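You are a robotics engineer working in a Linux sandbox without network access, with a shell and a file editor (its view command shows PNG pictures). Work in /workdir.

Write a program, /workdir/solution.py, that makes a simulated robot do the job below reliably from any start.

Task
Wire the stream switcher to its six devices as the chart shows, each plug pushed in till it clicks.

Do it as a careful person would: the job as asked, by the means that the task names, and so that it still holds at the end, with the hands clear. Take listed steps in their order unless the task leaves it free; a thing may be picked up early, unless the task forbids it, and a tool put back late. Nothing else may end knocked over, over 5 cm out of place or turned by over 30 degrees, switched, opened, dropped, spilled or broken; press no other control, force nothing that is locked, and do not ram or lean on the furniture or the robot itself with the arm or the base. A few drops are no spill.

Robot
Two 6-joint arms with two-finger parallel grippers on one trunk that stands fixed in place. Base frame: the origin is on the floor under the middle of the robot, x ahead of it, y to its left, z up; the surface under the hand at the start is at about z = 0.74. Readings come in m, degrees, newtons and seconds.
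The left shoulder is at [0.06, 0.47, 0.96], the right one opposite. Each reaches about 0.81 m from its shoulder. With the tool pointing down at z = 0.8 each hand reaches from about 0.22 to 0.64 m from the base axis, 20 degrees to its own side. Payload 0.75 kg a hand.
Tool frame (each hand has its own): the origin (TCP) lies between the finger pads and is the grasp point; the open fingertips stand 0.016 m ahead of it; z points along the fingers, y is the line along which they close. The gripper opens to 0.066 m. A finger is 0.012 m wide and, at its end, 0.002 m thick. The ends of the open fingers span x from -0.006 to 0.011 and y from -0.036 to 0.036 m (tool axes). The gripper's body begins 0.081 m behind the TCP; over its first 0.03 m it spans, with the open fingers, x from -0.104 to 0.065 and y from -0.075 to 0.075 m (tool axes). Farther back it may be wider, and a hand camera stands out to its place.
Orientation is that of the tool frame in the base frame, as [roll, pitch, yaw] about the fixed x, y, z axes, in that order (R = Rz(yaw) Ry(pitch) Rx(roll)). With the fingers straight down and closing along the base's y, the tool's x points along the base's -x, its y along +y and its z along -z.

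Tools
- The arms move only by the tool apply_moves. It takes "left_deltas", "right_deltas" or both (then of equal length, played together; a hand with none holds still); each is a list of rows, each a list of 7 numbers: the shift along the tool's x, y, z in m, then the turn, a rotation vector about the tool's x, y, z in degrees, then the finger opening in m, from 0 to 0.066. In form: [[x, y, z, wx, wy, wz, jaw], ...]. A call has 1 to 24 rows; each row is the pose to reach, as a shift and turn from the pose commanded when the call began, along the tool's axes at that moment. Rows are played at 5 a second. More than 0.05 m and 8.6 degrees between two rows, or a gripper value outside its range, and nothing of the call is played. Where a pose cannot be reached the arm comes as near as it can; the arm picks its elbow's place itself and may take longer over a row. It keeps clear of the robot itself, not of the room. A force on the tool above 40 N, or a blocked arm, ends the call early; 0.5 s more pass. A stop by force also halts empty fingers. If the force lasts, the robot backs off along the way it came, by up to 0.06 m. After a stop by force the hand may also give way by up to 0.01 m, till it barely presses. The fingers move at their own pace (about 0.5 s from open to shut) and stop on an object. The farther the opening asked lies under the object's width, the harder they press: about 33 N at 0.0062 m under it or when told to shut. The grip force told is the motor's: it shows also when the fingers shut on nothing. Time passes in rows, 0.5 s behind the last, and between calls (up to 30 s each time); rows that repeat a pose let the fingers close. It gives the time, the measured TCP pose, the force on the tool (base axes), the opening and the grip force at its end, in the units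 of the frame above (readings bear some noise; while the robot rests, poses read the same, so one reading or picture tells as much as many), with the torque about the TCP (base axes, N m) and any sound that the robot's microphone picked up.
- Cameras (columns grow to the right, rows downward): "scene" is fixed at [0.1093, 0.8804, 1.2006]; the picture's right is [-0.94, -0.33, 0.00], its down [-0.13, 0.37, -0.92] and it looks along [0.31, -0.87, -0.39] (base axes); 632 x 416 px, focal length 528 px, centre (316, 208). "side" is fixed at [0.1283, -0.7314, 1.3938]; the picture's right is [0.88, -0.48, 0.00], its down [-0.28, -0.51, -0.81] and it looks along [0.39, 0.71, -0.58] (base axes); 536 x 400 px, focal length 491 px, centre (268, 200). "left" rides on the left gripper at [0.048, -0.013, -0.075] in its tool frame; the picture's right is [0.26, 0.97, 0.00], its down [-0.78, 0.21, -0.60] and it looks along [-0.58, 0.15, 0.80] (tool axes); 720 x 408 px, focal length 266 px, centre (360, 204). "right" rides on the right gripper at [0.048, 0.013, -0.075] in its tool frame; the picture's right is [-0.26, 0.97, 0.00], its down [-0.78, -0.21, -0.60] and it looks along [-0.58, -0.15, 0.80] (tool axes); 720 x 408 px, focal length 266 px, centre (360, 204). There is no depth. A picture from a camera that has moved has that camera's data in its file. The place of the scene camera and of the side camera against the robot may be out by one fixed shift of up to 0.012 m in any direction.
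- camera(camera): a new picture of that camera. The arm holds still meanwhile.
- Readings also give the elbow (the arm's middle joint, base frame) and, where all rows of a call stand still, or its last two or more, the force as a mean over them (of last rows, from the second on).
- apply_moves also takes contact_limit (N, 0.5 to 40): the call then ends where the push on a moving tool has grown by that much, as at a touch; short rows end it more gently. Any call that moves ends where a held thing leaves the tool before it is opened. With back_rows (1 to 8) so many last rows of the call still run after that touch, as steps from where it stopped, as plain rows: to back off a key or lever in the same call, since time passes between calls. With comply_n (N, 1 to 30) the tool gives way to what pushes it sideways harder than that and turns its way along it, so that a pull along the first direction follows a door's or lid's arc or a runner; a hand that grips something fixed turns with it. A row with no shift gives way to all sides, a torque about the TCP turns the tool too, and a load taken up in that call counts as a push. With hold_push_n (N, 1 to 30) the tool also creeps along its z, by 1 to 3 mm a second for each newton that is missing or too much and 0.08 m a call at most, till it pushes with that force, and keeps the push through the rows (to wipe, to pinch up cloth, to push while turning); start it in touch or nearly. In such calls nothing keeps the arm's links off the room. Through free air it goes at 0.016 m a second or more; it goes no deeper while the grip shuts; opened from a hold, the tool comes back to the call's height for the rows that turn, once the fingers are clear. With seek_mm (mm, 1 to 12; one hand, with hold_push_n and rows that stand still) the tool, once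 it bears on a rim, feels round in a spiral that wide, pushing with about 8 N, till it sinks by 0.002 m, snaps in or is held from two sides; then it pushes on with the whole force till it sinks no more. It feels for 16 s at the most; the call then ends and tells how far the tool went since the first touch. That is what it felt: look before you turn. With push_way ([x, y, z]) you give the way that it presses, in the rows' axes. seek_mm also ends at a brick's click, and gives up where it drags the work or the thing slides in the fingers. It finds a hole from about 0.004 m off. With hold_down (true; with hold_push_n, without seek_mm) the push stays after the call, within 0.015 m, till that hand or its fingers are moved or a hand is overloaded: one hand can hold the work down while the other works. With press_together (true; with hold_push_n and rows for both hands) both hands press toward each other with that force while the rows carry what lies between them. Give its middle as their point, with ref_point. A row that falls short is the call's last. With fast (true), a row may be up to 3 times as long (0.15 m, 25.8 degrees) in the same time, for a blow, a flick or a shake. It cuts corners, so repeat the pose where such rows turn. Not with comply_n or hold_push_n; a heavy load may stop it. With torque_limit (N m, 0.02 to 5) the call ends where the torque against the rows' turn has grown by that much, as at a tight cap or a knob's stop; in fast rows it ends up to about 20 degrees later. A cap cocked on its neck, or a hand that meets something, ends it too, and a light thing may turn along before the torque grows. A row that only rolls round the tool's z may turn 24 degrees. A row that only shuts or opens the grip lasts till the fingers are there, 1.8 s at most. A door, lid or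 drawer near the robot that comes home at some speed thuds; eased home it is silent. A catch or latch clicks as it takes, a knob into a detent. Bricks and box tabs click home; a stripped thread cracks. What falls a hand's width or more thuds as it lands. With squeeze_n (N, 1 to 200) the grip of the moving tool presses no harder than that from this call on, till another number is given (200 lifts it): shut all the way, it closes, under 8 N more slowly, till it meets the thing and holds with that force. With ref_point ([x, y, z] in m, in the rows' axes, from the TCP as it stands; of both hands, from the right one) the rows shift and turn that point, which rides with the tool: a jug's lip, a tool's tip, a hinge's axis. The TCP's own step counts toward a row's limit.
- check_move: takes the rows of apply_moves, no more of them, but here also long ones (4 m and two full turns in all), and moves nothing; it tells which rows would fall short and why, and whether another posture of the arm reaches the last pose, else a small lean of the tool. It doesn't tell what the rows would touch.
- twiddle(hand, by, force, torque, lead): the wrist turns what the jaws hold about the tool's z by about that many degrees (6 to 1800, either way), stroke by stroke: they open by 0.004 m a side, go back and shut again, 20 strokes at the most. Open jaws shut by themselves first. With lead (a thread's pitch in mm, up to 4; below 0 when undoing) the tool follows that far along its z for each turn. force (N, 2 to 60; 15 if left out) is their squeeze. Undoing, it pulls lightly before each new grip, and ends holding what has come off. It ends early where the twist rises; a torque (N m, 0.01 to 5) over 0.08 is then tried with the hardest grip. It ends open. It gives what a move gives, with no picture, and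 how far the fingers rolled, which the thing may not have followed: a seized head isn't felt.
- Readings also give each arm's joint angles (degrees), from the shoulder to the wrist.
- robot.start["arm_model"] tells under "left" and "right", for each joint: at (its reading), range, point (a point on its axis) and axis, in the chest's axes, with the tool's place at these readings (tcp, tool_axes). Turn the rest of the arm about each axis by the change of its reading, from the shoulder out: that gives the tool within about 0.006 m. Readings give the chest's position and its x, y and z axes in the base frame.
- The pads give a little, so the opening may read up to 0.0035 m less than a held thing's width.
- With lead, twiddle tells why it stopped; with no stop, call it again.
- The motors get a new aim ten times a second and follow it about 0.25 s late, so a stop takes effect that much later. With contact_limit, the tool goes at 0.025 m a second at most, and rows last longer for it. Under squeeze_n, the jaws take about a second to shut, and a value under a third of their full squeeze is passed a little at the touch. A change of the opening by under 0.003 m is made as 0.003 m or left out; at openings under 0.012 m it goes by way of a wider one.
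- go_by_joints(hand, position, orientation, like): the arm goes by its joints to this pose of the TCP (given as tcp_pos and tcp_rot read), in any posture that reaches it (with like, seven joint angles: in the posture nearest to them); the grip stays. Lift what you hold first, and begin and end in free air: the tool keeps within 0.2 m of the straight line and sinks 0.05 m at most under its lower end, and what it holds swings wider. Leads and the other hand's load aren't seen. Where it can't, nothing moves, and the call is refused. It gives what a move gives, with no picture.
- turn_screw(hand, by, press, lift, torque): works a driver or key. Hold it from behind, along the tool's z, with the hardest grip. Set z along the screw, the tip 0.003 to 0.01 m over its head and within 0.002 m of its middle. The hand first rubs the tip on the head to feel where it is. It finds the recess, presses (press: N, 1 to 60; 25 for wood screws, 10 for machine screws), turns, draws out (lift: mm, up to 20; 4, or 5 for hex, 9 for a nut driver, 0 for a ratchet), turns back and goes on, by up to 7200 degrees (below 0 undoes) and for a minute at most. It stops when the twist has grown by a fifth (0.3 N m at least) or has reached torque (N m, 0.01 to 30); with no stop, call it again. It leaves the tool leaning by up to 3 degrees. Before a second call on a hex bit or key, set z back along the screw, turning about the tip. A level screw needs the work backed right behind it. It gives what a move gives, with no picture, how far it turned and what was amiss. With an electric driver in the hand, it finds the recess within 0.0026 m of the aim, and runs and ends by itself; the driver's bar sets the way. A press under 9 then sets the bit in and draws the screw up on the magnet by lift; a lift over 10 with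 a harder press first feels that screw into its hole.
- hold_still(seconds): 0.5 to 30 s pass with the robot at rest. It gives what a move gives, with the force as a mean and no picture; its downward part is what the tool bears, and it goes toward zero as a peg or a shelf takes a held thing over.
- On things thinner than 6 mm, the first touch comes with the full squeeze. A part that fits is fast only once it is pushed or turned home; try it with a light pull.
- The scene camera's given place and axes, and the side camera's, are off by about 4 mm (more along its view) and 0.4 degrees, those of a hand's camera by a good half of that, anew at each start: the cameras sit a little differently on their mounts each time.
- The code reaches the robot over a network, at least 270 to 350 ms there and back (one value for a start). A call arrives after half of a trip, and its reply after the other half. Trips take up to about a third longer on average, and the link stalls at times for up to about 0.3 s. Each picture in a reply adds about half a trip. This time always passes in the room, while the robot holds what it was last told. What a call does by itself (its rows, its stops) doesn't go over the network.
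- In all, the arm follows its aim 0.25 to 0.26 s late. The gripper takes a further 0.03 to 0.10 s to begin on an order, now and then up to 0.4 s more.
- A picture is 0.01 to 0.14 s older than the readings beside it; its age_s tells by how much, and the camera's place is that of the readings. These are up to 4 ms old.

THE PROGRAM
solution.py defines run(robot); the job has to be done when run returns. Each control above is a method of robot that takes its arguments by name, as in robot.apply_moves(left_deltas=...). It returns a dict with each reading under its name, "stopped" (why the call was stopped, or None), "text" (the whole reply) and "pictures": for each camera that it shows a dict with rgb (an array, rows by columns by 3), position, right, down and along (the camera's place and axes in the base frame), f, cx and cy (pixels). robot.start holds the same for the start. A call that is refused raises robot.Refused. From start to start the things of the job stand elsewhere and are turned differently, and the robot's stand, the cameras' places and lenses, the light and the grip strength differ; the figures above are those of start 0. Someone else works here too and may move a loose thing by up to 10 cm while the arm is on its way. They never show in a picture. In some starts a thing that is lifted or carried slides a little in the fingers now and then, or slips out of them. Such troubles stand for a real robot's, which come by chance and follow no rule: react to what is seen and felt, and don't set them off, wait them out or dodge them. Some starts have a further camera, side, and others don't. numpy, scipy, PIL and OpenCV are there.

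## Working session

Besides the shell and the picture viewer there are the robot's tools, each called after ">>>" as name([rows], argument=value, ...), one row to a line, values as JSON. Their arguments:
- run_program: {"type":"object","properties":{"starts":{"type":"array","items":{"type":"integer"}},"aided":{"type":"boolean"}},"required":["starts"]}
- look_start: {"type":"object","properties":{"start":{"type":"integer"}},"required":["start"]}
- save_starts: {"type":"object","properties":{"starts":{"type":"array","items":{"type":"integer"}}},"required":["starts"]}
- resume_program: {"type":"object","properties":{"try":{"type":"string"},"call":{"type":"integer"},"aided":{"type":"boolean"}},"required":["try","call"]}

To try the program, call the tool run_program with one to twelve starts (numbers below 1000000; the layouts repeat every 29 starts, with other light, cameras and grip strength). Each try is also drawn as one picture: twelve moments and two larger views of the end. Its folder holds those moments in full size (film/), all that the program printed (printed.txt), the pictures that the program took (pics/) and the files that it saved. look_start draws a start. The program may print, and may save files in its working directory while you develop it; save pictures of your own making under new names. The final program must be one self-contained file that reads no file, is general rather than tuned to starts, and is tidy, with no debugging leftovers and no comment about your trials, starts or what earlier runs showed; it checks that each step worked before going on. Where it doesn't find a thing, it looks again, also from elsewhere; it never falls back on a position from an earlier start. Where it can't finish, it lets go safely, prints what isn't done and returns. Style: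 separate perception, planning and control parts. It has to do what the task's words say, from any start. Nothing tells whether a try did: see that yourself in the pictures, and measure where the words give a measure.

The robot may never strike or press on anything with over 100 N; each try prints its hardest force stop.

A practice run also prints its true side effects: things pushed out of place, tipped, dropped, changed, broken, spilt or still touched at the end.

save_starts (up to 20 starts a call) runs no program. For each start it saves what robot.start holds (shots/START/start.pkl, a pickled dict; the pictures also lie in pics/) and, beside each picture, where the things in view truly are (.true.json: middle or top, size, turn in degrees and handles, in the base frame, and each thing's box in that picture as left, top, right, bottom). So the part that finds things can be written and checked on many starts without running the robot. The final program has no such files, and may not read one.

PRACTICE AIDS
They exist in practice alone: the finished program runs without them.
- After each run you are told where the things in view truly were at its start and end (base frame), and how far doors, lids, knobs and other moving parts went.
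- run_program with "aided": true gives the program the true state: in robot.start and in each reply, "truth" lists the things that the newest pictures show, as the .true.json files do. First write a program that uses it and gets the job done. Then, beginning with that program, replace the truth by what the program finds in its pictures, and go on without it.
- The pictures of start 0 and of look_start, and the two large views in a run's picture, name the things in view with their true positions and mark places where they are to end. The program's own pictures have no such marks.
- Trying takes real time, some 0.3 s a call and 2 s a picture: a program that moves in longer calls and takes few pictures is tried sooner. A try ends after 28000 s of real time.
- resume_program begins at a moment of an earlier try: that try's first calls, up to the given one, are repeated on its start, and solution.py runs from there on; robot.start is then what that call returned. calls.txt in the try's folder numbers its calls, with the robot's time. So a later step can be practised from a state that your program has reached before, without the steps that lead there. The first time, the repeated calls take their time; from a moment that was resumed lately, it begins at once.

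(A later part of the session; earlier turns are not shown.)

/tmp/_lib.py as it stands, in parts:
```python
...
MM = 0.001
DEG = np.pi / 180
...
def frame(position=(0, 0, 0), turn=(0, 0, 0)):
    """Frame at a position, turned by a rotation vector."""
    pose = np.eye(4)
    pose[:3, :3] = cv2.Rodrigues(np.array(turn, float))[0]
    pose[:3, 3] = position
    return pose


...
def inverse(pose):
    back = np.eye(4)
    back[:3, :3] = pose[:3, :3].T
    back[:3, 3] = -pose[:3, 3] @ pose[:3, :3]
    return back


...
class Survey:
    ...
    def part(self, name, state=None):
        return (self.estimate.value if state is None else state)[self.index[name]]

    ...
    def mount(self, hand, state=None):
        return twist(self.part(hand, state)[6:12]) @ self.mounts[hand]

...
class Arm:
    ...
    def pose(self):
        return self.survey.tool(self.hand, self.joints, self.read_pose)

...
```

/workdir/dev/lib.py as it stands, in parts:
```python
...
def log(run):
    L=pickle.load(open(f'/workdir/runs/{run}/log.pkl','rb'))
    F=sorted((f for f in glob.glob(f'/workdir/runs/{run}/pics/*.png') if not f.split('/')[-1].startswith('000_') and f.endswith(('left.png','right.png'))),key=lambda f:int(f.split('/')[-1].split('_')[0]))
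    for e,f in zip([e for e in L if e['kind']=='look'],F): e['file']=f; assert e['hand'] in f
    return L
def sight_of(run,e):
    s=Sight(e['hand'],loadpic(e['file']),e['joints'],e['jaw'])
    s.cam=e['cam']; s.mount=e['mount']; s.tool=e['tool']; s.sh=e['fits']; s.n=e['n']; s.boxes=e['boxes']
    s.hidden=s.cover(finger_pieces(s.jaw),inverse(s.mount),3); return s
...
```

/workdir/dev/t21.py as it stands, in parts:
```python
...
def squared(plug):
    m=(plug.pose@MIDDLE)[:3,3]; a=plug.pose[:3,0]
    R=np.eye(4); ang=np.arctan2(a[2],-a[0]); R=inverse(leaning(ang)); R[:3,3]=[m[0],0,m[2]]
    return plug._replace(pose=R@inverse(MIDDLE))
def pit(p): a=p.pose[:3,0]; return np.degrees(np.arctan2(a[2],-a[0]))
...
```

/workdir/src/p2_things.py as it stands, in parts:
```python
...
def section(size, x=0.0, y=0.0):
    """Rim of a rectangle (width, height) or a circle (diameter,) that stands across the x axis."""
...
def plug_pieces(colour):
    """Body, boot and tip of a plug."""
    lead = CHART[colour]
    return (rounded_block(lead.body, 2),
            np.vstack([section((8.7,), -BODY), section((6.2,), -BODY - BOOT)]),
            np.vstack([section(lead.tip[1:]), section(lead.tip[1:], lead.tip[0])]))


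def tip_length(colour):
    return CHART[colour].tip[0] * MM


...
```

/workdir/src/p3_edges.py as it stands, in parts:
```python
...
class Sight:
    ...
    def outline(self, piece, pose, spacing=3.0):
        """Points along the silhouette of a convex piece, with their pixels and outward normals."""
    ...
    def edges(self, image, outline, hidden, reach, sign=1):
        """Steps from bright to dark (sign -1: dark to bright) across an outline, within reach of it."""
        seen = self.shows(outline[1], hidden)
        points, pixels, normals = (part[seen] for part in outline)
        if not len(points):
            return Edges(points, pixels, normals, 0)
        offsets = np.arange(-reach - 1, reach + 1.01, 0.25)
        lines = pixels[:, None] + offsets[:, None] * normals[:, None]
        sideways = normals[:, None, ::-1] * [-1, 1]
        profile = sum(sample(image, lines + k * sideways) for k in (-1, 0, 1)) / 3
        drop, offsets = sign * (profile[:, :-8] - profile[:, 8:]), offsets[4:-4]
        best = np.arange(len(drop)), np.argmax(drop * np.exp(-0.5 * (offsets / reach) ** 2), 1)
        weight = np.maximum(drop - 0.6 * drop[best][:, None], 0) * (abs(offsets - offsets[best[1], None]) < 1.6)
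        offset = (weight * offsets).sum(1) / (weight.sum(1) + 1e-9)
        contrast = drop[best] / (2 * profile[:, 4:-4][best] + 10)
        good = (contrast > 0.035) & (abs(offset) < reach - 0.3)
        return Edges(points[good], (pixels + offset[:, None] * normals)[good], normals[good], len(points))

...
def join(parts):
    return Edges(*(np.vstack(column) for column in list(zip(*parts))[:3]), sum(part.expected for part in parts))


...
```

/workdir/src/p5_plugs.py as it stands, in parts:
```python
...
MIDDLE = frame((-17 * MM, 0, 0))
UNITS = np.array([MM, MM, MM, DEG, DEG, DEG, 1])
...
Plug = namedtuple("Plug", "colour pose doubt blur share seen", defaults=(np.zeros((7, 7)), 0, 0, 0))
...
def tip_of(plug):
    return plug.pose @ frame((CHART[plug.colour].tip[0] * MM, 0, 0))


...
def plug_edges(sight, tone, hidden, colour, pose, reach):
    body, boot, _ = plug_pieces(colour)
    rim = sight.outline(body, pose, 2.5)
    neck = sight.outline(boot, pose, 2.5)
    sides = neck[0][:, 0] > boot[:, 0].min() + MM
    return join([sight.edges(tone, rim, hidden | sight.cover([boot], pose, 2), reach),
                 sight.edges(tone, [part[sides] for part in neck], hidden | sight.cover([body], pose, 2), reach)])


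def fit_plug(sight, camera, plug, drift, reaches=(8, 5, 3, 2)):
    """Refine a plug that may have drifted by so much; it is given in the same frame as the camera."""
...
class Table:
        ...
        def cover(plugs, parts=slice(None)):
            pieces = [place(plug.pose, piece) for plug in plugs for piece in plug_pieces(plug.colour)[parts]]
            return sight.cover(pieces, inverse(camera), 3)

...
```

View /workdir/view/a.png

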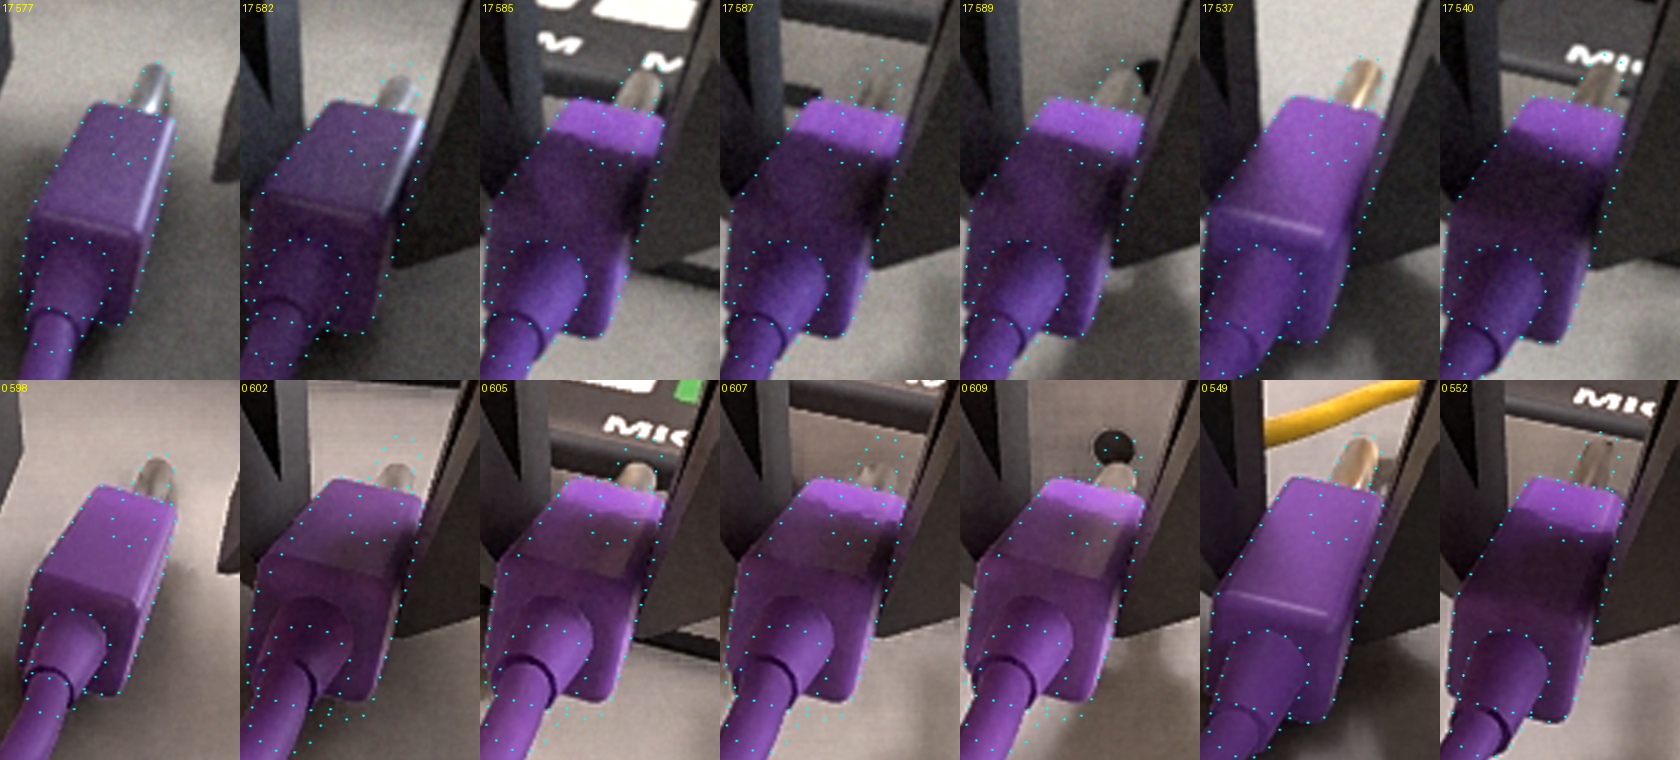

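```bash
cd /workdir; python3 - <<'E'
def sub(path, old, new):
    s=open(path).read(); assert s.count(old)==1,(path,old[:60],s.count(old)); open(path,'w').write(s.replace(old,new))
p='src/p3_edges.py'
sub(p,'"""Steps from bright to dark (sign -1: dark to bright) across an outline, within reach of it."""','"""Steps from bright to dark (sign -1: dark to bright, 0: either) across an outline, within reach of it."""')
sub(p,'''        drop, offsets = sign * (profile[:, :-8] - profile[:, 8:]), offsets[4:-4]
''','''        drop, offsets = profile[:, :-8] - profile[:, 8:], offsets[4:-4]
        drop = sign * drop if sign else abs(drop)
''')
p='src/p2_things.py'
sub(p,'''            np.vstack([section(lead.tip[1:]), section(lead.tip[1:], lead.tip[0])]))''','''            np.vstack([section(lead.tip[1:]), section(lead.tip[1:], lead.tip[0] - 1),
                       section(np.subtract(lead.tip[1:], 1.2), lead.tip[0])]))''')
p='src/p5_plugs.py'
sub(p,'''    body, boot, _ = plug_pieces(colour)
    rim = sight.outline(body, pose, 2.5)
    neck = sight.outline(boot, pose, 2.5)
    sides = neck[0][:, 0] > boot[:, 0].min() + MM
    return join([sight.edges(tone, rim, hidden | sight.cover([boot], pose, 2), reach),
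                 sight.edges(tone, [part[sides] for part in neck], hidden | sight.cover([body], pose, 2), reach)])''','''    body, boot, tip = plug_pieces(colour)
    neck, beyond = sight.outline(boot, pose, 2.5), hidden | sight.cover([body], pose, 2)
    sides = neck[0][:, 0] > boot[:, 0].min() + MM
    edges = [sight.edges(tone, sight.outline(body, pose, 2.5), hidden | sight.cover([boot], pose, 2), reach),
             sight.edges(tone, [part[sides] for part in neck], beyond, reach)]
    if tip_length(colour) > 0.02:
        point = sight.outline(tip, pose, 1)
        end = point[0][:, 0] > tip_length(colour) - 2 * MM
        edges.append(sight.edges(sight.grey, [part[end] for part in point], beyond, min(reach, 5), 0))
    return join(edges)''')
E
cd dev; cat > t22.py <<'E'
from lib import *
exec(open('t21.py').read().split('G=UNITS')[0].split('\n',2)[2])
LO=UNITS*[3,0.6,1.5,1.2,5,1.5,0.3]
for arg in sys.argv[1:]:
  run,r=arg.split(':'); lo,hi=map(int,r.split('-'))
  for e in log(run):
    if e['kind']=='look' and lo<=e['n']<=hi and e['plugs'] and e['jaw']<0.02:
        s=sight_of(run,e); c,T=e['plugs'][-1]; g=squared(Plug(c,s.mount@T)); out=''
        for a in (0,-6,6):
            l=fit_plug(s,s.mount,g._replace(pose=g.pose@MIDDLE@frame(turn=(0,a*DEG,0))@inverse(MIDDLE)),LO,(10,6,4,3,2))
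            d=(inverse(tip_of(g))@tip_of(l))[:3,3]*1e3
            out+=f" | s{l.share:.2f} b{l.blur:5.2f} p{pit(l):5.1f} tip{d.round(1)}"
        print(e['n'],f"old p{pit(g):5.1f}",out)
  print()
E
python3 t22.py 014_start17:582-603 014_start17:537-550 014_start0:602-615 014_start0:549-560 014_start0:464-475 014_start17:357-370 | sed 's/  */ /g'
```

```text
582 old p 33.0 | s0.93 b 0.03 p 36.2 tip[-0.9 0.4 -2. ] | s0.59 b-0.48 p 30.6 tip[ 3.3 2.2 -0. ] | s0.93 b 0.01 p 36.2 tip[-1. 0.4 -2. ]
585 old p 32.6 | s0.98 b 0.10 p 33.8 tip[-0.5 -0.4 -0.6] | s0.64 b-0.34 p 19.8 tip[-0.4 0.2 7.6] | s0.98 b 0.09 p 33.8 tip[-0.6 -0.4 -0.6]
587 old p 32.5 | s0.80 b 0.04 p 34.4 tip[-0.6 0.4 -1. ] | s0.70 b-0.31 p 23.7 tip[0.2 1.3 5. ] | s0.78 b 0.00 p 33.7 tip[-0.3 0.6 -0.7]
589 old p 32.7 | s1.00 b 0.12 p 34.9 tip[-1.1 -0.2 -1. ] | s1.00 b 0.13 p 34.8 tip[-1. -0.2 -1. ] | s1.00 b 0.10 p 34.9 tip[-1.2 -0.2 -1. ]
591 old p 32.6 | s1.00 b 0.14 p 35.1 tip[-1.3 -0.1 -1.1] | s1.00 b 0.16 p 35.1 tip[-1.2 -0.1 -1.2] | s1.00 b 0.12 p 35.1 tip[-1.4 -0.1 -1.1]
600 old p 32.7 | s0.98 b 0.15 p 35.4 tip[-1.4 0.1 -1.2] | s0.64 b-0.01 p 30.6 tip[0.1 0.5 1.2] | s0.98 b 0.13 p 35.4 tip[-1.5 0.1 -1.2]
602 old p 32.7 | s0.98 b 0.15 p 35.4 tip[-1.1 0. -1.3] | s0.98 b 0.16 p 35.3 tip[-1. 0. -1.3] | s0.98 b 0.13 p 35.4 tip[-1.2 0. -1.3]

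537 old p 31.5 | s1.00 b 0.03 p 32.2 tip[-0.2 -0.4 -0.4] | s1.00 b 0.03 p 32.2 tip[-0.2 -0.4 -0.5] | s0.93 b 0.03 p 32.3 tip[-0.2 -1. -0.4]
540 old p 31.2 | s0.92 b-0.08 p 29.5 tip[1.3 0.1 0.5] | s0.92 b-0.09 p 29.5 tip[1.3 0.1 0.5] | s0.94 b-0.07 p 29.5 tip[1.3 0.1 0.5]
542 old p 31.2 | s0.79 b-0.22 p 26.2 tip[2. 0.7 2.2] | s0.78 b-0.24 p 26.1 tip[1.7 0.8 2.3] | s0.96 b-0.03 p 32.6 tip[-0.3 0.3 -0.9]
544 old p 30.9 | s0.94 b 0.06 p 32.3 tip[-0.3 0.1 -0.7] | s0.94 b 0.07 p 32.3 tip[-0.3 0.1 -0.7] | s0.94 b 0.05 p 32.3 tip[-0.4 0.1 -0.7]
547 old p 30.8 | s0.92 b 0.08 p 32.4 tip[-0.4 0. -0.8] | s0.92 b 0.09 p 32.3 tip[-0.4 0. -0.8] | s0.92 b 0.07 p 32.4 tip[-0.5 0. -0.8]

602 old p 32.3 | s0.92 b 0.17 p 40.2 tip[-1.4 0.7 -4.7] | s0.43 b-0.25 p 25.5 tip[-0.1 0.8 3.9] | s0.92 b 0.15 p 40.2 tip[-1.5 0.7 -4.6]
605 old p 32.4 | s0.73 b-0.02 p 31.9 tip[ 0.3 -0.2 0.1] | s0.68 b-0.13 p 26.7 tip[-0.2 0. 3.4] | s0.96 b 0.20 p 40.3 tip[-2. 0.5 -4.3]
607 old p 32.4 | s0.64 b-0.12 p 28.2 tip[-0.2 0.7 2.6] | s0.60 b-0.12 p 28.1 tip[-0.2 0.8 2.6] | s0.90 b 0.18 p 40.1 tip[-1.7 0.7 -4.1]
609 old p 32.6 | s0.74 b-0.00 p 30.3 tip[-1.3 2.1 1.8] | s0.74 b 0.02 p 30.3 tip[-1.2 2.1 1.8] | s1.00 b 0.21 p 40.2 tip[-2.1 0.5 -4. ]
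612 old p 32.5 | s0.71 b 0.00 p 30.8 tip[-1.2 1.9 1.4] | s1.00 b 0.26 p 40.2 tip[-1.9 0.6 -4.2] | s1.00 b 0.20 p 40.3 tip[-2.2 0.5 -4.1]

549 old p 30.8 | s0.92 b 0.04 p 32.2 tip[-0.3 0.5 -0.8] | s0.53 b-0.26 p 24.7 tip[2.2 0.6 2.8] | s0.92 b 0.03 p 32.3 tip[-0.4 0.5 -0.8]
552 old p 30.7 | s0.91 b 0.02 p 30.3 tip[0.4 0.4 0.1] | s0.62 b-0.24 p 20.8 tip[-0.3 0.7 5.9] | s0.79 b-0.02 p 31.9 tip[-0.7 0.7 -0.4]
554 old p 30.4 | s0.87 b 0.03 p 32.4 tip[-0.6 0.6 -1. ] | s0.63 b-0.28 p 22.5 tip[0.8 1. 4.3] | s0.67 b-0.02 p 33.3 tip[-0.1 1.3 -1.7]
556 old p 31.0 | s1.00 b 0.08 p 32.3 tip[-0.9 0.5 -0.4] | s0.84 b-0.09 p 25.8 tip[0.2 1. 3. ] | s1.00 b 0.07 p 32.4 tip[-1. 0.5 -0.4]
560 old p 31.0 | s0.96 b 0.10 p 33.5 tip[-1.4 0.5 -1. ] | s0.96 b 0.12 p 33.5 tip[-1.3 0.6 -1. ] | s0.96 b 0.07 p 33.5 tip[-1.5 0.5 -0.9]

464 old p 30.9 | s0.62 b-0.34 p 35.0 tip[ 4.5 0.1 -4. ] | s0.92 b-0.13 p 33.8 tip[ 2.3 1. -2.5] | s0.83 b-0.16 p 38.3 tip[ 2.9 -0.2 -5.7]
467 old p 29.8 | s1.00 b-0.04 p 33.9 tip[ 1.2 0.9 -3. ] | s0.69 b-0.25 p 27.3 tip[3. 0. 0.5] | s1.00 b-0.04 p 34.0 tip[ 1.1 0.9 -3. ]
469 old p 29.9 | s0.84 b-0.15 p 32.9 tip[ 1.7 0.8 -2.6] | s0.59 b-0.43 p 21.3 tip[1.8 0.6 4.4] | s0.80 b-0.15 p 32.8 tip[ 1.8 0.8 -2.5]
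471 old p 29.9 | s1.00 b 0.03 p 34.1 tip[ 0.7 0.7 -2.9] | s1.00 b 0.04 p 34.0 tip[ 0.8 0.7 -2.9] | s1.00 b 0.03 p 34.1 tip[ 0.7 0.7 -2.8]
473 old p 29.9 | s0.94 b 0.02 p 33.6 tip[ 1. 0.6 -2.6] | s0.92 b-0.01 p 33.0 tip[ 1.3 0.6 -2.4] | s0.94 b 0.02 p 33.6 tip[ 1. 0.6 -2.7]

357 old p 17.8 | s0.82 b 0.07 p 17.4 tip[-1.4 1.5 1.7] | s0.82 b 0.09 p 17.4 tip[-1.3 1.5 1.6] | s0.78 b 0.21 p 18.8 tip[-2.2 0.9 1.3]
360 old p 17.0 | s0.90 b 0.15 p 17.5 tip[-1.7 1.1 1.2] | s0.77 b-0.03 p 9.6 tip[-0.1 0.8 5.1] | s0.90 b 0.13 p 17.6 tip[-1.8 1.1 1.3]
362 old p 17.0 | s0.77 b 0.13 p 17.6 tip[-1.1 1.3 0.7] | s0.74 b 0.15 p 17.7 tip[-1. 1.3 0.5] | s0.78 b 0.11 p 17.9 tip[-1.2 1.3 0.6]
364 old p 16.9 | s0.90 b 0.31 p 18.2 tip[-2.4 1. 1.4] | s0.65 b 0.17 p 11.5 tip[-1.1 0.1 4.7] | s0.88 b 0.28 p 18.1 tip[-2.4 0.9 1.5]
368 old p 17.1 | s0.92 b 0.31 p 18.4 tip[-2.5 0.7 1.4] | s0.85 b 0.29 p 14.1 tip[-1.3 0.3 3.4] | s0.71 b 0.42 p 21.3 tip[-2.7 0.3 -0.3]
370 old p 17.0 | s0.84 b 0.20 p 13.2 tip[-1.1 0.4 3.7] | s0.80 b 0.16 p 12.3 tip[-1. 0.4 4.2] | s0.69 b 0.41 p 21.8 tip[-2.7 0.9 -0.7]
```

```bash
cd /workdir && ls -la . src dev old && wc -l src/*.py dev/hooks.py && cat dev/mk.sh && cat src/p1*.py src/p2*.py
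```

```text
.:
total 120
drwxr-xr-x 11 agent agent  4096 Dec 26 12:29 .
drwxr-xr-x 22 root  root   4096 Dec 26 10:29 ..
drwxr-xr-x  2 agent agent  4096 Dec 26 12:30 __pycache__
drwxr-xr-x  2 agent agent  4096 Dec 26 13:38 dev
drwxr-xr-x  4 agent agent  4096 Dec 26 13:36 old
drwxr-xr-x  2 agent agent  4096 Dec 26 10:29 pics
drwxr-xr-x 23 agent agent  4096 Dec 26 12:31 runs
drwxr-xr-x 31 agent agent  4096 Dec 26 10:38 shots
-rw-r--r--  1 agent agent 76543 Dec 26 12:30 solution.py
drwxr-xr-x  2 agent agent  4096 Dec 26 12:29 src
drwxr-xr-x  3 agent agent  4096 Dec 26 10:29 start0
drwxr-xr-x  2 agent agent  4096 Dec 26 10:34 view

dev:
total 224
drwxr-xr-x  2 agent agent 4096 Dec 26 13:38 .
drwxr-xr-x 11 agent agent 4096 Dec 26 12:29 ..
-rw-r--r--  1 agent agent 2159 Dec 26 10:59 armfit.py
-rw-r--r--  1 agent agent 7937 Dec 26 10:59 ba.py
-rw-r--r--  1 agent agent 2887 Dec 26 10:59 ba2.py
-rw-r--r--  1 agent agent 2947 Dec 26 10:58 ba3.py
-rw-r--r--  1 agent agent 1712 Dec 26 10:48 base.py
-rw-r--r--  1 agent agent 2950 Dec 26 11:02 bk.py
-rw-r--r--  1 agent agent  963 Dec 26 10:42 e1.py
-rw-r--r--  1 agent agent 1074 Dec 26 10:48 e2.py
-rw-r--r--  1 agent agent 1017 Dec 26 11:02 e3.py
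-rw-r--r--  1 agent agent 4238 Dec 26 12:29 hooks.py
-rw-r--r--  1 agent agent 1238 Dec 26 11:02 kin.py
-rw-r--r--  1 agent agent 3715 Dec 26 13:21 lib.py
-rwxr-xr-x  1 agent agent  104 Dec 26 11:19 mk.sh
-rw-r--r--  1 agent agent  817 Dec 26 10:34 mont.py
-rwxr-xr-x  1 agent agent  675 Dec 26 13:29 pecks.sh
-rw-r--r--  1 agent agent 1421 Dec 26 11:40 plot.py
-rw-r--r--  1 agent agent  757 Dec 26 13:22 show.py
-rwxr-xr-x  1 agent agent  848 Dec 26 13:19 sum.sh
-rw-r--r--  1 agent agent  873 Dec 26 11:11 t1.py
-rw-r--r--  1 agent agent  984 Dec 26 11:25 t10.py
-rw-r--r--  1 agent agent 1400 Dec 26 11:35 t11.py
-rw-r--r--  1 agent agent  678 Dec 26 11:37 t12.py
-rw-r--r--  1 agent agent  465 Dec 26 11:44 t13.py
-rw-r--r--  1 agent agent  771 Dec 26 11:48 t14.py
-rw-r--r--  1 agent agent  988 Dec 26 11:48 t15.py
-rw-r--r--  1 agent agent  957 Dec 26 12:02 t16.py
-rw-r--r--  1 agent agent  352 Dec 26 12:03 t17.py
-rw-r--r--  1 agent agent  987 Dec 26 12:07 t18.py
-rw-r--r--  1 agent agent 1802 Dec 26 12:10 t19.py
-rw-r--r--  1 agent agent 1116 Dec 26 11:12 t2.py
-rw-r--r--  1 agent agent  783 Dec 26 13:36 t20.py
-rw-r--r--  1 agent agent 1705 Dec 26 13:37 t21.py
-rw-r--r--  1 agent agent  723 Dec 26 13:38 t22.py
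-rw-r--r--  1 agent agent  389 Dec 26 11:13 t3.py
-rw-r--r--  1 agent agent 2520 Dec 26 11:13 t4.py
-rw-r--r--  1 agent agent  579 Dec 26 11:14 t5.py
-rw-r--r--  1 agent agent 1268 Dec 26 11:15 t6.py
-rw-r--r--  1 agent agent  688 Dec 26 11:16 t7.py
-rw-r--r--  1 agent agent 1385 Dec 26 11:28 t8.py
-rw-r--r--  1 agent agent 2536 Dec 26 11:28 t9.py
-rw-r--r--  1 agent agent  942 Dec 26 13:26 top.py
-rw-r--r--  1 agent agent 1704 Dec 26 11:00 track.py
-rw-r--r--  1 agent agent 1545 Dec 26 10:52 util.py
-rw-r--r--  1 agent agent 3194 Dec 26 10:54 vis0.py
-rw-r--r--  1 agent agent 2270 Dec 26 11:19 x1.py
-rw-r--r--  1 agent agent  966 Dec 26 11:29 x2.py
-rw-r--r--  1 agent agent  931 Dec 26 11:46 x3.py
-rw-r--r--  1 agent agent 1045 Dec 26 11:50 x4.py
-rw-r--r--  1 agent agent 6341 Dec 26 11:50 xc.py
-rw-r--r--  1 agent agent  661 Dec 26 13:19 zoom.py
-rw-r--r--  1 agent agent  671 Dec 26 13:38 zoom2.py

old:
total 16
drwxr-xr-x  4 agent agent 4096 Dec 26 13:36 .
drwxr-xr-x 11 agent agent 4096 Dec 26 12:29 ..
drwxr-xr-x  2 agent agent 4096 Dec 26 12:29 src_013
drwxr-xr-x  2 agent agent 4096 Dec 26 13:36 src_014

src:
total 100
drwxr-xr-x  2 agent agent  4096 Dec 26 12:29 .
drwxr-xr-x 11 agent agent  4096 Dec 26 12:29 ..
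-rw-r--r--  1 agent agent  5729 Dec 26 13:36 p1_geometry.py
-rw-r--r--  1 agent agent  3679 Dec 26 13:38 p2_things.py
-rw-r--r--  1 agent agent  9606 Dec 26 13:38 p3_edges.py
-rw-r--r--  1 agent agent 14244 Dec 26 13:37 p4_survey.py
-rw-r--r--  1 agent agent  9957 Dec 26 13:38 p5_plugs.py
-rw-r--r--  1 agent agent  8496 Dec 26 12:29 p6_planning.py
-rw-r--r--  1 agent agent  8052 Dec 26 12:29 p7_arm.py
-rw-r--r--  1 agent agent  9862 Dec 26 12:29 p8_plugging.py
-rw-r--r--  1 agent agent  5303 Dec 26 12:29 p9_job.py
  153 src/p1_geometry.py
   85 src/p2_things.py
  186 src/p3_edges.py
  269 src/p4_survey.py
  197 src/p5_plugs.py
  174 src/p6_planning.py
  179 src/p7_arm.py
  208 src/p8_plugging.py
  123 src/p9_job.py
   62 dev/hooks.py
 1636 total
#!/bin/bash
cd /workdir; cat src/p*.py $1 dev/hooks.py > solution.py; python3 -m py_compile solution.py
"""Wire the stream switcher to its six devices.

Parts: geometry, what the things look like, perception, planning, control, the job.
Poses are 4 x 4 frames in the base frame; lengths are in metres, angles in radians.
"""
from collections import Counter, namedtuple
from itertools import permutations, product

import cv2
import numpy as np
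from scipy.spatial.transform import Rotation

HANDS = ("left", "right")
SIDE = {"left": 1, "right": -1}
MM = 0.001
DEG = np.pi / 180


# ---------------------------------------------------------------- geometry

def frame(position=(0, 0, 0), turn=(0, 0, 0)):
    """Frame at a position, turned by a rotation vector."""
    pose = np.eye(4)
    pose[:3, :3] = cv2.Rodrigues(np.array(turn, float))[0]
    pose[:3, 3] = position
    return pose


def twist(step):
    return frame(step[:3], step[3:6])


def untwist(pose):
    return np.r_[pose[:3, 3], Rotation.from_matrix(pose[:3, :3]).as_rotvec()]


def inverse(pose):
    back = np.eye(4)
    back[:3, :3] = pose[:3, :3].T
    back[:3, 3] = -pose[:3, 3] @ pose[:3, :3]
    return back


def place(pose, points):
    return np.asarray(points) @ pose[:3, :3].T + pose[:3, 3]


def level(position, heading):
    """Upright frame whose x points along a heading."""
    return frame(position, (0, 0, heading))


def heading_of(pose):
    return np.arctan2(pose[1, 0], pose[0, 0])


def leaning(lean):
    """Tool turned so that its fingers point down and lean toward +x, with its camera behind."""
    return frame(turn=(0, np.pi - lean, 0))


def length(vectors):
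    return np.linalg.norm(vectors, axis=-1)


def between(start, end, pace):
    """Poses on the straight way from one pose to another, a pace or 7 degrees apart at most."""
    step = untwist(inverse(start) @ end)
    count = int(max(length(step[:3]) / pace, length(step[3:]) / (7 * DEG))) + 1
    return [start @ twist(step * (k + 1) / count) for k in range(count)]


def toward(start, end, distance):
    """The pose that lies a distance along the way from one pose to another."""
    step = untwist(inverse(start) @ end)
    return start @ twist(step * min(1, distance / (length(step[:3]) + 0.1 * length(step[3:]) + 1e-9)))


def raised(pose, height):
    return frame((0, 0, height)) @ pose


class Chain:
    """Kinematics of one arm, from the model that the robot gives."""

    USUAL = np.radians([0, 20, 70, 0, 60, 0])

    def __init__(self, start, hand):
        model = start["arm_model"][hand]
        chest = np.eye(4)
        chest[:3, :3] = np.transpose(start["chest axes"])
        chest[:3, 3] = start["chest position"]
        self.moving = [j for j, (low, high) in enumerate(model["range"]) if high > low]
        self.rest = np.radians(model["at"])[self.moving]
        self.low, self.high = np.radians(model["range"])[self.moving].T
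        axes = np.array(model["axis"])[self.moving] @ chest[:3, :3].T
        self.axes = axes / length(axes)[:, None]
        self.points = place(chest, model["point"])[self.moving]
        turn = Rotation.from_matrix(np.transpose(model["tool_axes"])).as_rotvec()
        self.tool = chest @ frame(model["tcp"], turn)
        self.senses = np.sign(self.jacobian(self.USUAL)[1][5])

    def links(self, joints):
        poses = [np.eye(4)]
        for axis, point, angle in zip(self.axes, self.points, joints - self.rest):
            hinge = frame(turn=axis * angle)
            hinge[:3, 3] = point - hinge[:3, :3] @ point
            poses.append(poses[-1] @ hinge)
        return np.array(poses[1:])

    def forward(self, joints):
        return self.links(joints)[-1] @ self.tool

    def jacobian(self, joints):
        """The tool's pose, and its shift and turn per turn of each joint."""
        links = self.links(joints)
        pose = links[-1] @ self.tool
        axes = np.einsum("jab,jb->ja", links[:, :3, :3], self.axes)
        points = np.einsum("jab,jb->ja", links[:, :3, :3], self.points) + links[:, :3, 3]
        return pose, np.c_[np.cross(axes, pose[:3, 3] - points), axes].T

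    def posture(self, pose):
        """Joint angles of the usual posture, swung and rolled toward a pose."""
        swing = np.arctan2(*(pose[:2, 3] - self.points[0, :2])[::-1])
        roll = np.arctan2(-pose[0, 1], pose[1, 1]) - swing
        return self.USUAL + self.senses * [swing, 0, 0, 0, 0, roll]

    def solve(self, goal, joints, rounds=25):
        """Joint angles near the given ones that reach a pose, and by how much they miss it."""
        scale = np.array([1, 1, 1, 0.2, 0.2, 0.2])
        for _ in range(rounds):
            pose, jacobian = self.jacobian(joints)
            turn = cv2.Rodrigues(goal[:3, :3] @ pose[:3, :3].T)[0].ravel()
            miss = np.r_[goal[:3, 3] - pose[:3, 3], turn] * scale
            if length(miss) < 2e-5:
                break
            jacobian = jacobian * scale[:, None]
            step = np.linalg.solve(jacobian.T @ jacobian + 1e-5 * np.eye(6), jacobian.T @ miss)
            joints = joints + step * min(1, 0.4 / (abs(step).max() + 1e-12))
        return joints, length(miss)

    def blend(self, angles, pose):
        """The joint angles that agree best with the rounded readings of the joints and of the tool."""
        joints = angles[self.moving]
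        at, jacobian = self.jacobian(joints)
        weights = np.repeat([DEG / MM, 1], 3)
        miss = np.r_[pose[:3, 3] - at[:3, 3], cv2.Rodrigues(pose[:3, :3] @ at[:3, :3].T)[0].ravel()] * weights
        jacobian = jacobian * weights[:, None]
        return joints + np.linalg.solve(jacobian.T @ jacobian + np.eye(6), jacobian.T @ miss)

    def slack(self, joints):
        """How far the tightest joint is from its limit."""
        return np.minimum(joints - self.low, self.high - joints).min()


# ---------------------------------------------------------------- what the things look like
# A box's frame lies in the middle of its socket plate, a plug's frame in the front face of its
# body; x is the way that a plug goes in, z is up. Sizes here are in millimetres.

TABLE = 0.74
SOCKET_HEIGHT = TABLE + 23 * MM
PLATE_HEIGHT = 32.6
ROUTER_FRONT = 33.3
PORT_PITCH = 42

Lead = namedtuple("Lead", "device port socket body tip")
CHART = {
    "yellow": Lead("router", 0, (13.0, 8.9), (34, 16, 13), (13, 11.7, 8)),
    "red": Lead("camera", 1, (15.1, 5.65), (34, 20, 12), (9, 14, 4.5)),
    "purple": Lead("mic", 2, (7.13,), (34, 14, 14), (30, 6.3)),
    "white": Lead("monitor", 3, (15.1, 5.65), (34, 20, 12), (9, 14, 4.5)),
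    "blue": Lead("speaker", 4, (4.17,), (34, 12, 12), (14, 3.5)),
    "green": Lead("power", 5, (6.24,), (34, 13, 13), (9.5, 5.5)),
}
BODY, BOOT, CORD = 34, 10, 405
HUES = {"yellow": (46, 0.72), "red": (2, 0.68), "purple": (268, 0.52), "blue": (222, 0.63), "green": (126, 0.51)}
PLATE_WIDTH = {"switcher": 252, "router": 84, "camera": 77.6, "mic": 67.3,
               "monitor": 104.2, "speaker": 72.3, "power": 63.9}
BOXES = tuple(PLATE_WIDTH)
SOCKETS = [(box, colour) for colour, lead in CHART.items() for box in ("switcher", lead.device)]

# One finger as convex pieces in the tool frame, with y counted outward from its pad.
FINGER = [MM * np.array(piece) for piece in (
    [(8.4, 0.1, 16), (8.1, 1.8, 16.5), (-1.5, 0, 15.6), (-2.5, 2, 17),
     (17.6, 3.5, -40.5), (19.4, 25.4, -39), (-22.8, 5.8, -44), (-28.5, 22, -42)],
    [(27, 5, -45), (28, 23, -46), (28, 27, -51), (25, 28, -56), (19, 28, -59), (0, 6, -50), (0, 28, -50)],
    [(19, 28, -58), (19, 6, -58), (19, 28, -70), (19, 6, -70), (-22, 6, -44), (-22, 28, -70), (-22, 8, -70)])]


def finger_pieces(jaw):
    return [(piece + [0, jaw / 2, 0]) * [1, side, 1] for piece in FINGER for side in (1, -1)]


def section(size, x=0.0, y=0.0):
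    """Rim of a rectangle (width, height) or a circle (diameter,) that stands across the x axis."""
    if len(size) == 1:
        angles = np.arange(24) * np.pi / 12
        rim = np.c_[np.cos(angles), np.sin(angles)] * size[0] / 2
    else:
        across = np.linspace(-0.5, 0.5, 2 + int(size[0] / 20))
        rim = np.array(list(product(across, (-0.5, 0.5)))) * size
    return MM * np.c_[np.full(len(rim), x), rim + [y, 0]]


def rounded_block(size, radius):
    """Points on a block with round edges that reaches back from x = 0."""
    ways = np.array([way for way in product((0, 1), repeat=3) if any(way)], float)
    corner = np.array(size) / 2 - radius + radius * ways / length(ways)[:, None]
    return MM * (np.vstack([corner * signs for signs in product((1, -1), repeat=3)]) - [size[0] / 2, 0, 0])


def socket_offsets(box):
    """Sideways place (mm) of each lead's socket on a box."""
    if box == "switcher":
        return {colour: (2.5 - lead.port) * PORT_PITCH for colour, lead in CHART.items()}
    return {colour: 0.0 for colour, lead in CHART.items() if lead.device == box}


def socket_area(colour):
    size = np.array(CHART[colour].socket) * MM
    return size.prod() if len(size) == 2 else np.pi / 4 * size[0] ** 2


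def plug_pieces(colour):
    """Body, boot and tip of a plug."""
    lead = CHART[colour]
    return (rounded_block(lead.body, 2),
            np.vstack([section((8.7,), -BODY), section((6.2,), -BODY - BOOT)]),
            np.vstack([section(lead.tip[1:]), section(lead.tip[1:], lead.tip[0] - 1),
                       section(np.subtract(lead.tip[1:], 1.2), lead.tip[0])]))


def tip_length(colour):
    return CHART[colour].tip[0] * MM


def body_width(colour):
    return CHART[colour].body[1] * MM
```

```bash
cd /workdir && cat src/p3*.py
```

```text
# ---------------------------------------------------------------- perception: pictures and edges

Edges = namedtuple("Edges", "points pixels normals expected")


def sample(image, pixels):
    maps = np.asarray(pixels, np.float32) - 0.5
    return cv2.remap(image, maps[..., 0], maps[..., 1], cv2.INTER_LINEAR, borderMode=cv2.BORDER_REPLICATE)


def disc(size):
    return cv2.getStructuringElement(cv2.MORPH_ELLIPSE, (size, size))


class Sight:
    """One picture of a hand's camera, with the readings that go with it."""

    def __init__(self, hand, picture, joints, jaw):
        self.hand, self.joints, self.jaw = hand, joints, jaw
        self.rgb = picture["rgb"].astype(np.float32)
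        self.grey = self.rgb.mean(2)
        self.focal, self.centre = picture["f"], np.array([picture["cx"], picture["cy"]])
        axes = np.c_[picture["right"], picture["down"], picture["along"]]
        self.read_pose = frame(picture["position"], Rotation.from_matrix(axes).as_rotvec())
        self.hidden = np.zeros(self.grey.shape, np.uint8)
        brightest = self.rgb.max(2)
        neutral = self.rgb[(brightest > 45) & (self.rgb.min(2) > 0.72 * brightest)]
        balance = np.median(neutral / neutral.mean(1, keepdims=True), 0) if len(neutral) > 500 else 1
        smooth = cv2.GaussianBlur(self.rgb / balance, (0, 0), 0.6)
        self.hue, saturation, self.value = cv2.split(cv2.cvtColor(smooth, cv2.COLOR_RGB2HSV))
        self.chroma = saturation * self.value
        self.tints = {}

    def strength(self, colour, brightness):
        if colour not in self.tints:
            hue, saturation = HUES[colour]
            apart = abs((self.hue - hue + 180) % 360 - 180)
            self.tints[colour] = np.clip((24 - apart) / 10, 0, 1) * self.chroma / saturation
        return self.tints[colour] / (brightness + 10)

    def likeness(self, colour):
        """How much each pixel has a lead's colour, from 0 to 1; for white, how much it lacks colour."""
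        if colour not in HUES:
            return np.clip(2.5 - 10 * self.chroma / (self.value + 10), 0, 1)
        return np.clip(1.6 * self.strength(colour, self.value) - 0.4, 0, 1)

    def other_leads(self, colour):
        """Mask of what has the colour of another lead."""
        coloured = np.max([self.likeness(other) for other in HUES if other != colour], 0) > 0.6
        return cv2.dilate(cv2.erode(np.uint8(coloured), disc(2)), disc(5))

    def tone(self, colour):
        """A picture in which a lead of that colour is brighter than what is round it."""
        if colour not in HUES:
            return self.grey
        return 40 + 100 * self.strength(colour, cv2.GaussianBlur(self.value, (0, 0), 4))

    def project(self, points):
        """Pixels of points given in the camera's frame."""
        return points[..., :2] / np.maximum(points[..., 2:], 1e-3) * self.focal + self.centre

    def rays(self, pixels):
        return np.c_[(pixels - self.centre) / self.focal, np.ones(len(pixels))]

    def cover(self, pieces, pose, margin):
        """Mask of the convex pieces of a thing at a pose in the camera's frame."""
        mask = np.zeros_like(self.hidden)
        for piece in pieces:
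            points = place(pose, piece)
            points = points[points[:, 2] > 0.005]
            if len(points) > 2:
                corners = np.round(self.project(points) - 0.5).astype(np.int32)
                cv2.fillConvexPoly(mask, cv2.convexHull(corners), 1)
        return cv2.dilate(mask, disc(2 * margin + 1))

    def shows(self, pixels, hidden):
        height, width = self.grey.shape
        inside = ((pixels > 3) & (pixels < [width - 3, height - 3])).all(-1)
        columns, rows = np.moveaxis(np.clip(pixels, 0, [width - 1, height - 1]).astype(int), -1, 0)
        return inside & (hidden[rows, columns] == 0)

    def outline(self, piece, pose, spacing=3.0):
        """Points along the silhouette of a convex piece, with their pixels and outward normals."""
        points = place(pose, piece)
        ahead = points[:, 2] > 0.02
        if ahead.sum() < 3:
            return np.zeros((0, 3)), np.zeros((0, 2)), np.zeros((0, 2))
        pixels = self.project(points[ahead])
        ring = cv2.convexHull(pixels.astype(np.float32), returnPoints=False).ravel()
        ring = np.r_[ring, ring[0]]
        sides = np.diff(pixels[ring], axis=0)
        ends = np.r_[0, np.cumsum(length(sides) + 1e-9)]
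        count = max(10, int(ends[-1] / spacing))
        along = (np.arange(count) + 0.5) * ends[-1] / count
        outward = np.c_[sides[:, 1], -sides[:, 0]] / np.diff(ends)[:, None]
        near = min(1.5, ends[-1] / 16)
        before, here, after = (outward[np.searchsorted(ends[1:-1], (along + d) % ends[-1])]
                               for d in (-near, 0, near))
        smooth = (before * after).sum(1) > 0.3
        points = np.stack([np.interp(along, ends, axis) for axis in piece[ahead][ring].T], 1)[smooth]
        return points, self.project(place(pose, points)), here[smooth]

    def edges(self, image, outline, hidden, reach, sign=1):
        """Steps from bright to dark (sign -1: dark to bright, 0: either) across an outline, within reach of it."""
        seen = self.shows(outline[1], hidden)
        points, pixels, normals = (part[seen] for part in outline)
        if not len(points):
            return Edges(points, pixels, normals, 0)
        offsets = np.arange(-reach - 1, reach + 1.01, 0.25)
        lines = pixels[:, None] + offsets[:, None] * normals[:, None]
        sideways = normals[:, None, ::-1] * [-1, 1]
        profile = sum(sample(image, lines + k * sideways) for k in (-1, 0, 1)) / 3
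        drop, offsets = profile[:, :-8] - profile[:, 8:], offsets[4:-4]
        drop = sign * drop if sign else abs(drop)
        best = np.arange(len(drop)), np.argmax(drop * np.exp(-0.5 * (offsets / reach) ** 2), 1)
        weight = np.maximum(drop - 0.6 * drop[best][:, None], 0) * (abs(offsets - offsets[best[1], None]) < 1.6)
        offset = (weight * offsets).sum(1) / (weight.sum(1) + 1e-9)
        contrast = drop[best] / (2 * profile[:, 4:-4][best] + 10)
        good = (contrast > 0.035) & (abs(offset) < reach - 0.3)
        return Edges(points[good], (pixels + offset[:, None] * normals)[good], normals[good], len(points))

    def misses(self, edges, pose):
        return ((self.project(place(pose, edges.points)) - edges.pixels) * edges.normals).sum(1)

    def agreement(self, edges, pose):
        """Number of edge points that a pose explains."""
        return int((abs(self.misses(edges, pose)) < 0.9).sum())

    def dark_spots(self):
        """Middles and areas (pixels) of small dark patches on an even ground: possible sockets."""
        grey = cv2.GaussianBlur(self.grey, (0, 0), 0.6)
        ground = cv2.morphologyEx(grey, cv2.MORPH_CLOSE, disc(25))
        spots = []
        for share in (0.8, 0.68, 0.55):
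            count, labels, stats, middles = cv2.connectedComponentsWithStats(np.uint8(grey < share * ground))
            for label in np.flatnonzero(self.shows(middles, self.hidden) & (stats[:, 4] >= 3) & (stats[:, 4] < 900)):
                x, y, width, height, _ = stats[label]
                middle = middles[label] + 0.5
                if min(x, y) < 3 or any(length(middle - spot[:2]) < 3 for spot in spots):
                    continue
                window = np.s_[y - 3:y + height + 3, x - 3:x + width + 3]
                patch, spot = grey[window], np.uint8(labels[window] == label)
                inner, outer = (cv2.dilate(spot, np.ones((size, size), np.uint8)) > 0 for size in (3, 7))
                low, usual, high = np.percentile(patch[outer & ~inner], [10, 50, 90])
                if low > 0.8 * usual and high < 1.25 * usual and usual > 20 and patch[spot > 0].min() < 0.7 * usual:
                    spots.append(np.r_[middle, np.clip((usual - patch[inner]) / (0.7 * usual), 0, 1).sum()])
        return np.reshape(spots, (-1, 3))


def join(parts):
    return Edges(*(np.vstack(column) for column in list(zip(*parts))[:3]), sum(part.expected for part in parts))


Estimate = namedtuple("Estimate", "value spread")


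def fit_edges(sight, prior, poses_of, edges_of, reaches, start=None, free=None):
    """Robust fit of a state to a picture.

    poses_of(state) gives the poses of some things in the camera's frame, edges_of(poses, reach)
    the edges found for each. Returns the new estimate and, for each thing, the number of edge
    points that it explains and the number that should be in view.
    """
    state = np.array(prior.value if start is None else start, float)
    stiffness = np.linalg.inv(prior.spread)
    for reach in reaches:
        found = edges_of(poses_of(state), reach)

        def misses(trial):
            return np.concatenate([sight.misses(*pair) for pair in zip(found, poses_of(trial))])

        miss = misses(state)
        slope = np.zeros((len(miss), len(state)))
        for index in range(len(state)) if free is None else free:
            nudged = state.copy()
            nudged[index] += 1e-6
            slope[:, index] = (misses(nudged) - miss) / 1e-6
        for _ in range(3):
            weight = 1 / (1 + (4 * miss / reach) ** 2) / 0.6 ** 2
            information = slope.T @ (slope * weight[:, None]) + stiffness
            step = -np.linalg.solve(information, slope.T @ (weight * miss) + stiffness @ (state - prior.value))
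            state, miss = state + step, miss + slope @ step
    tally = [(sight.agreement(edges, pose), edges.expected) for edges, pose in zip(found, poses_of(state))]
    return Estimate(state, np.linalg.inv(information)), tally
```

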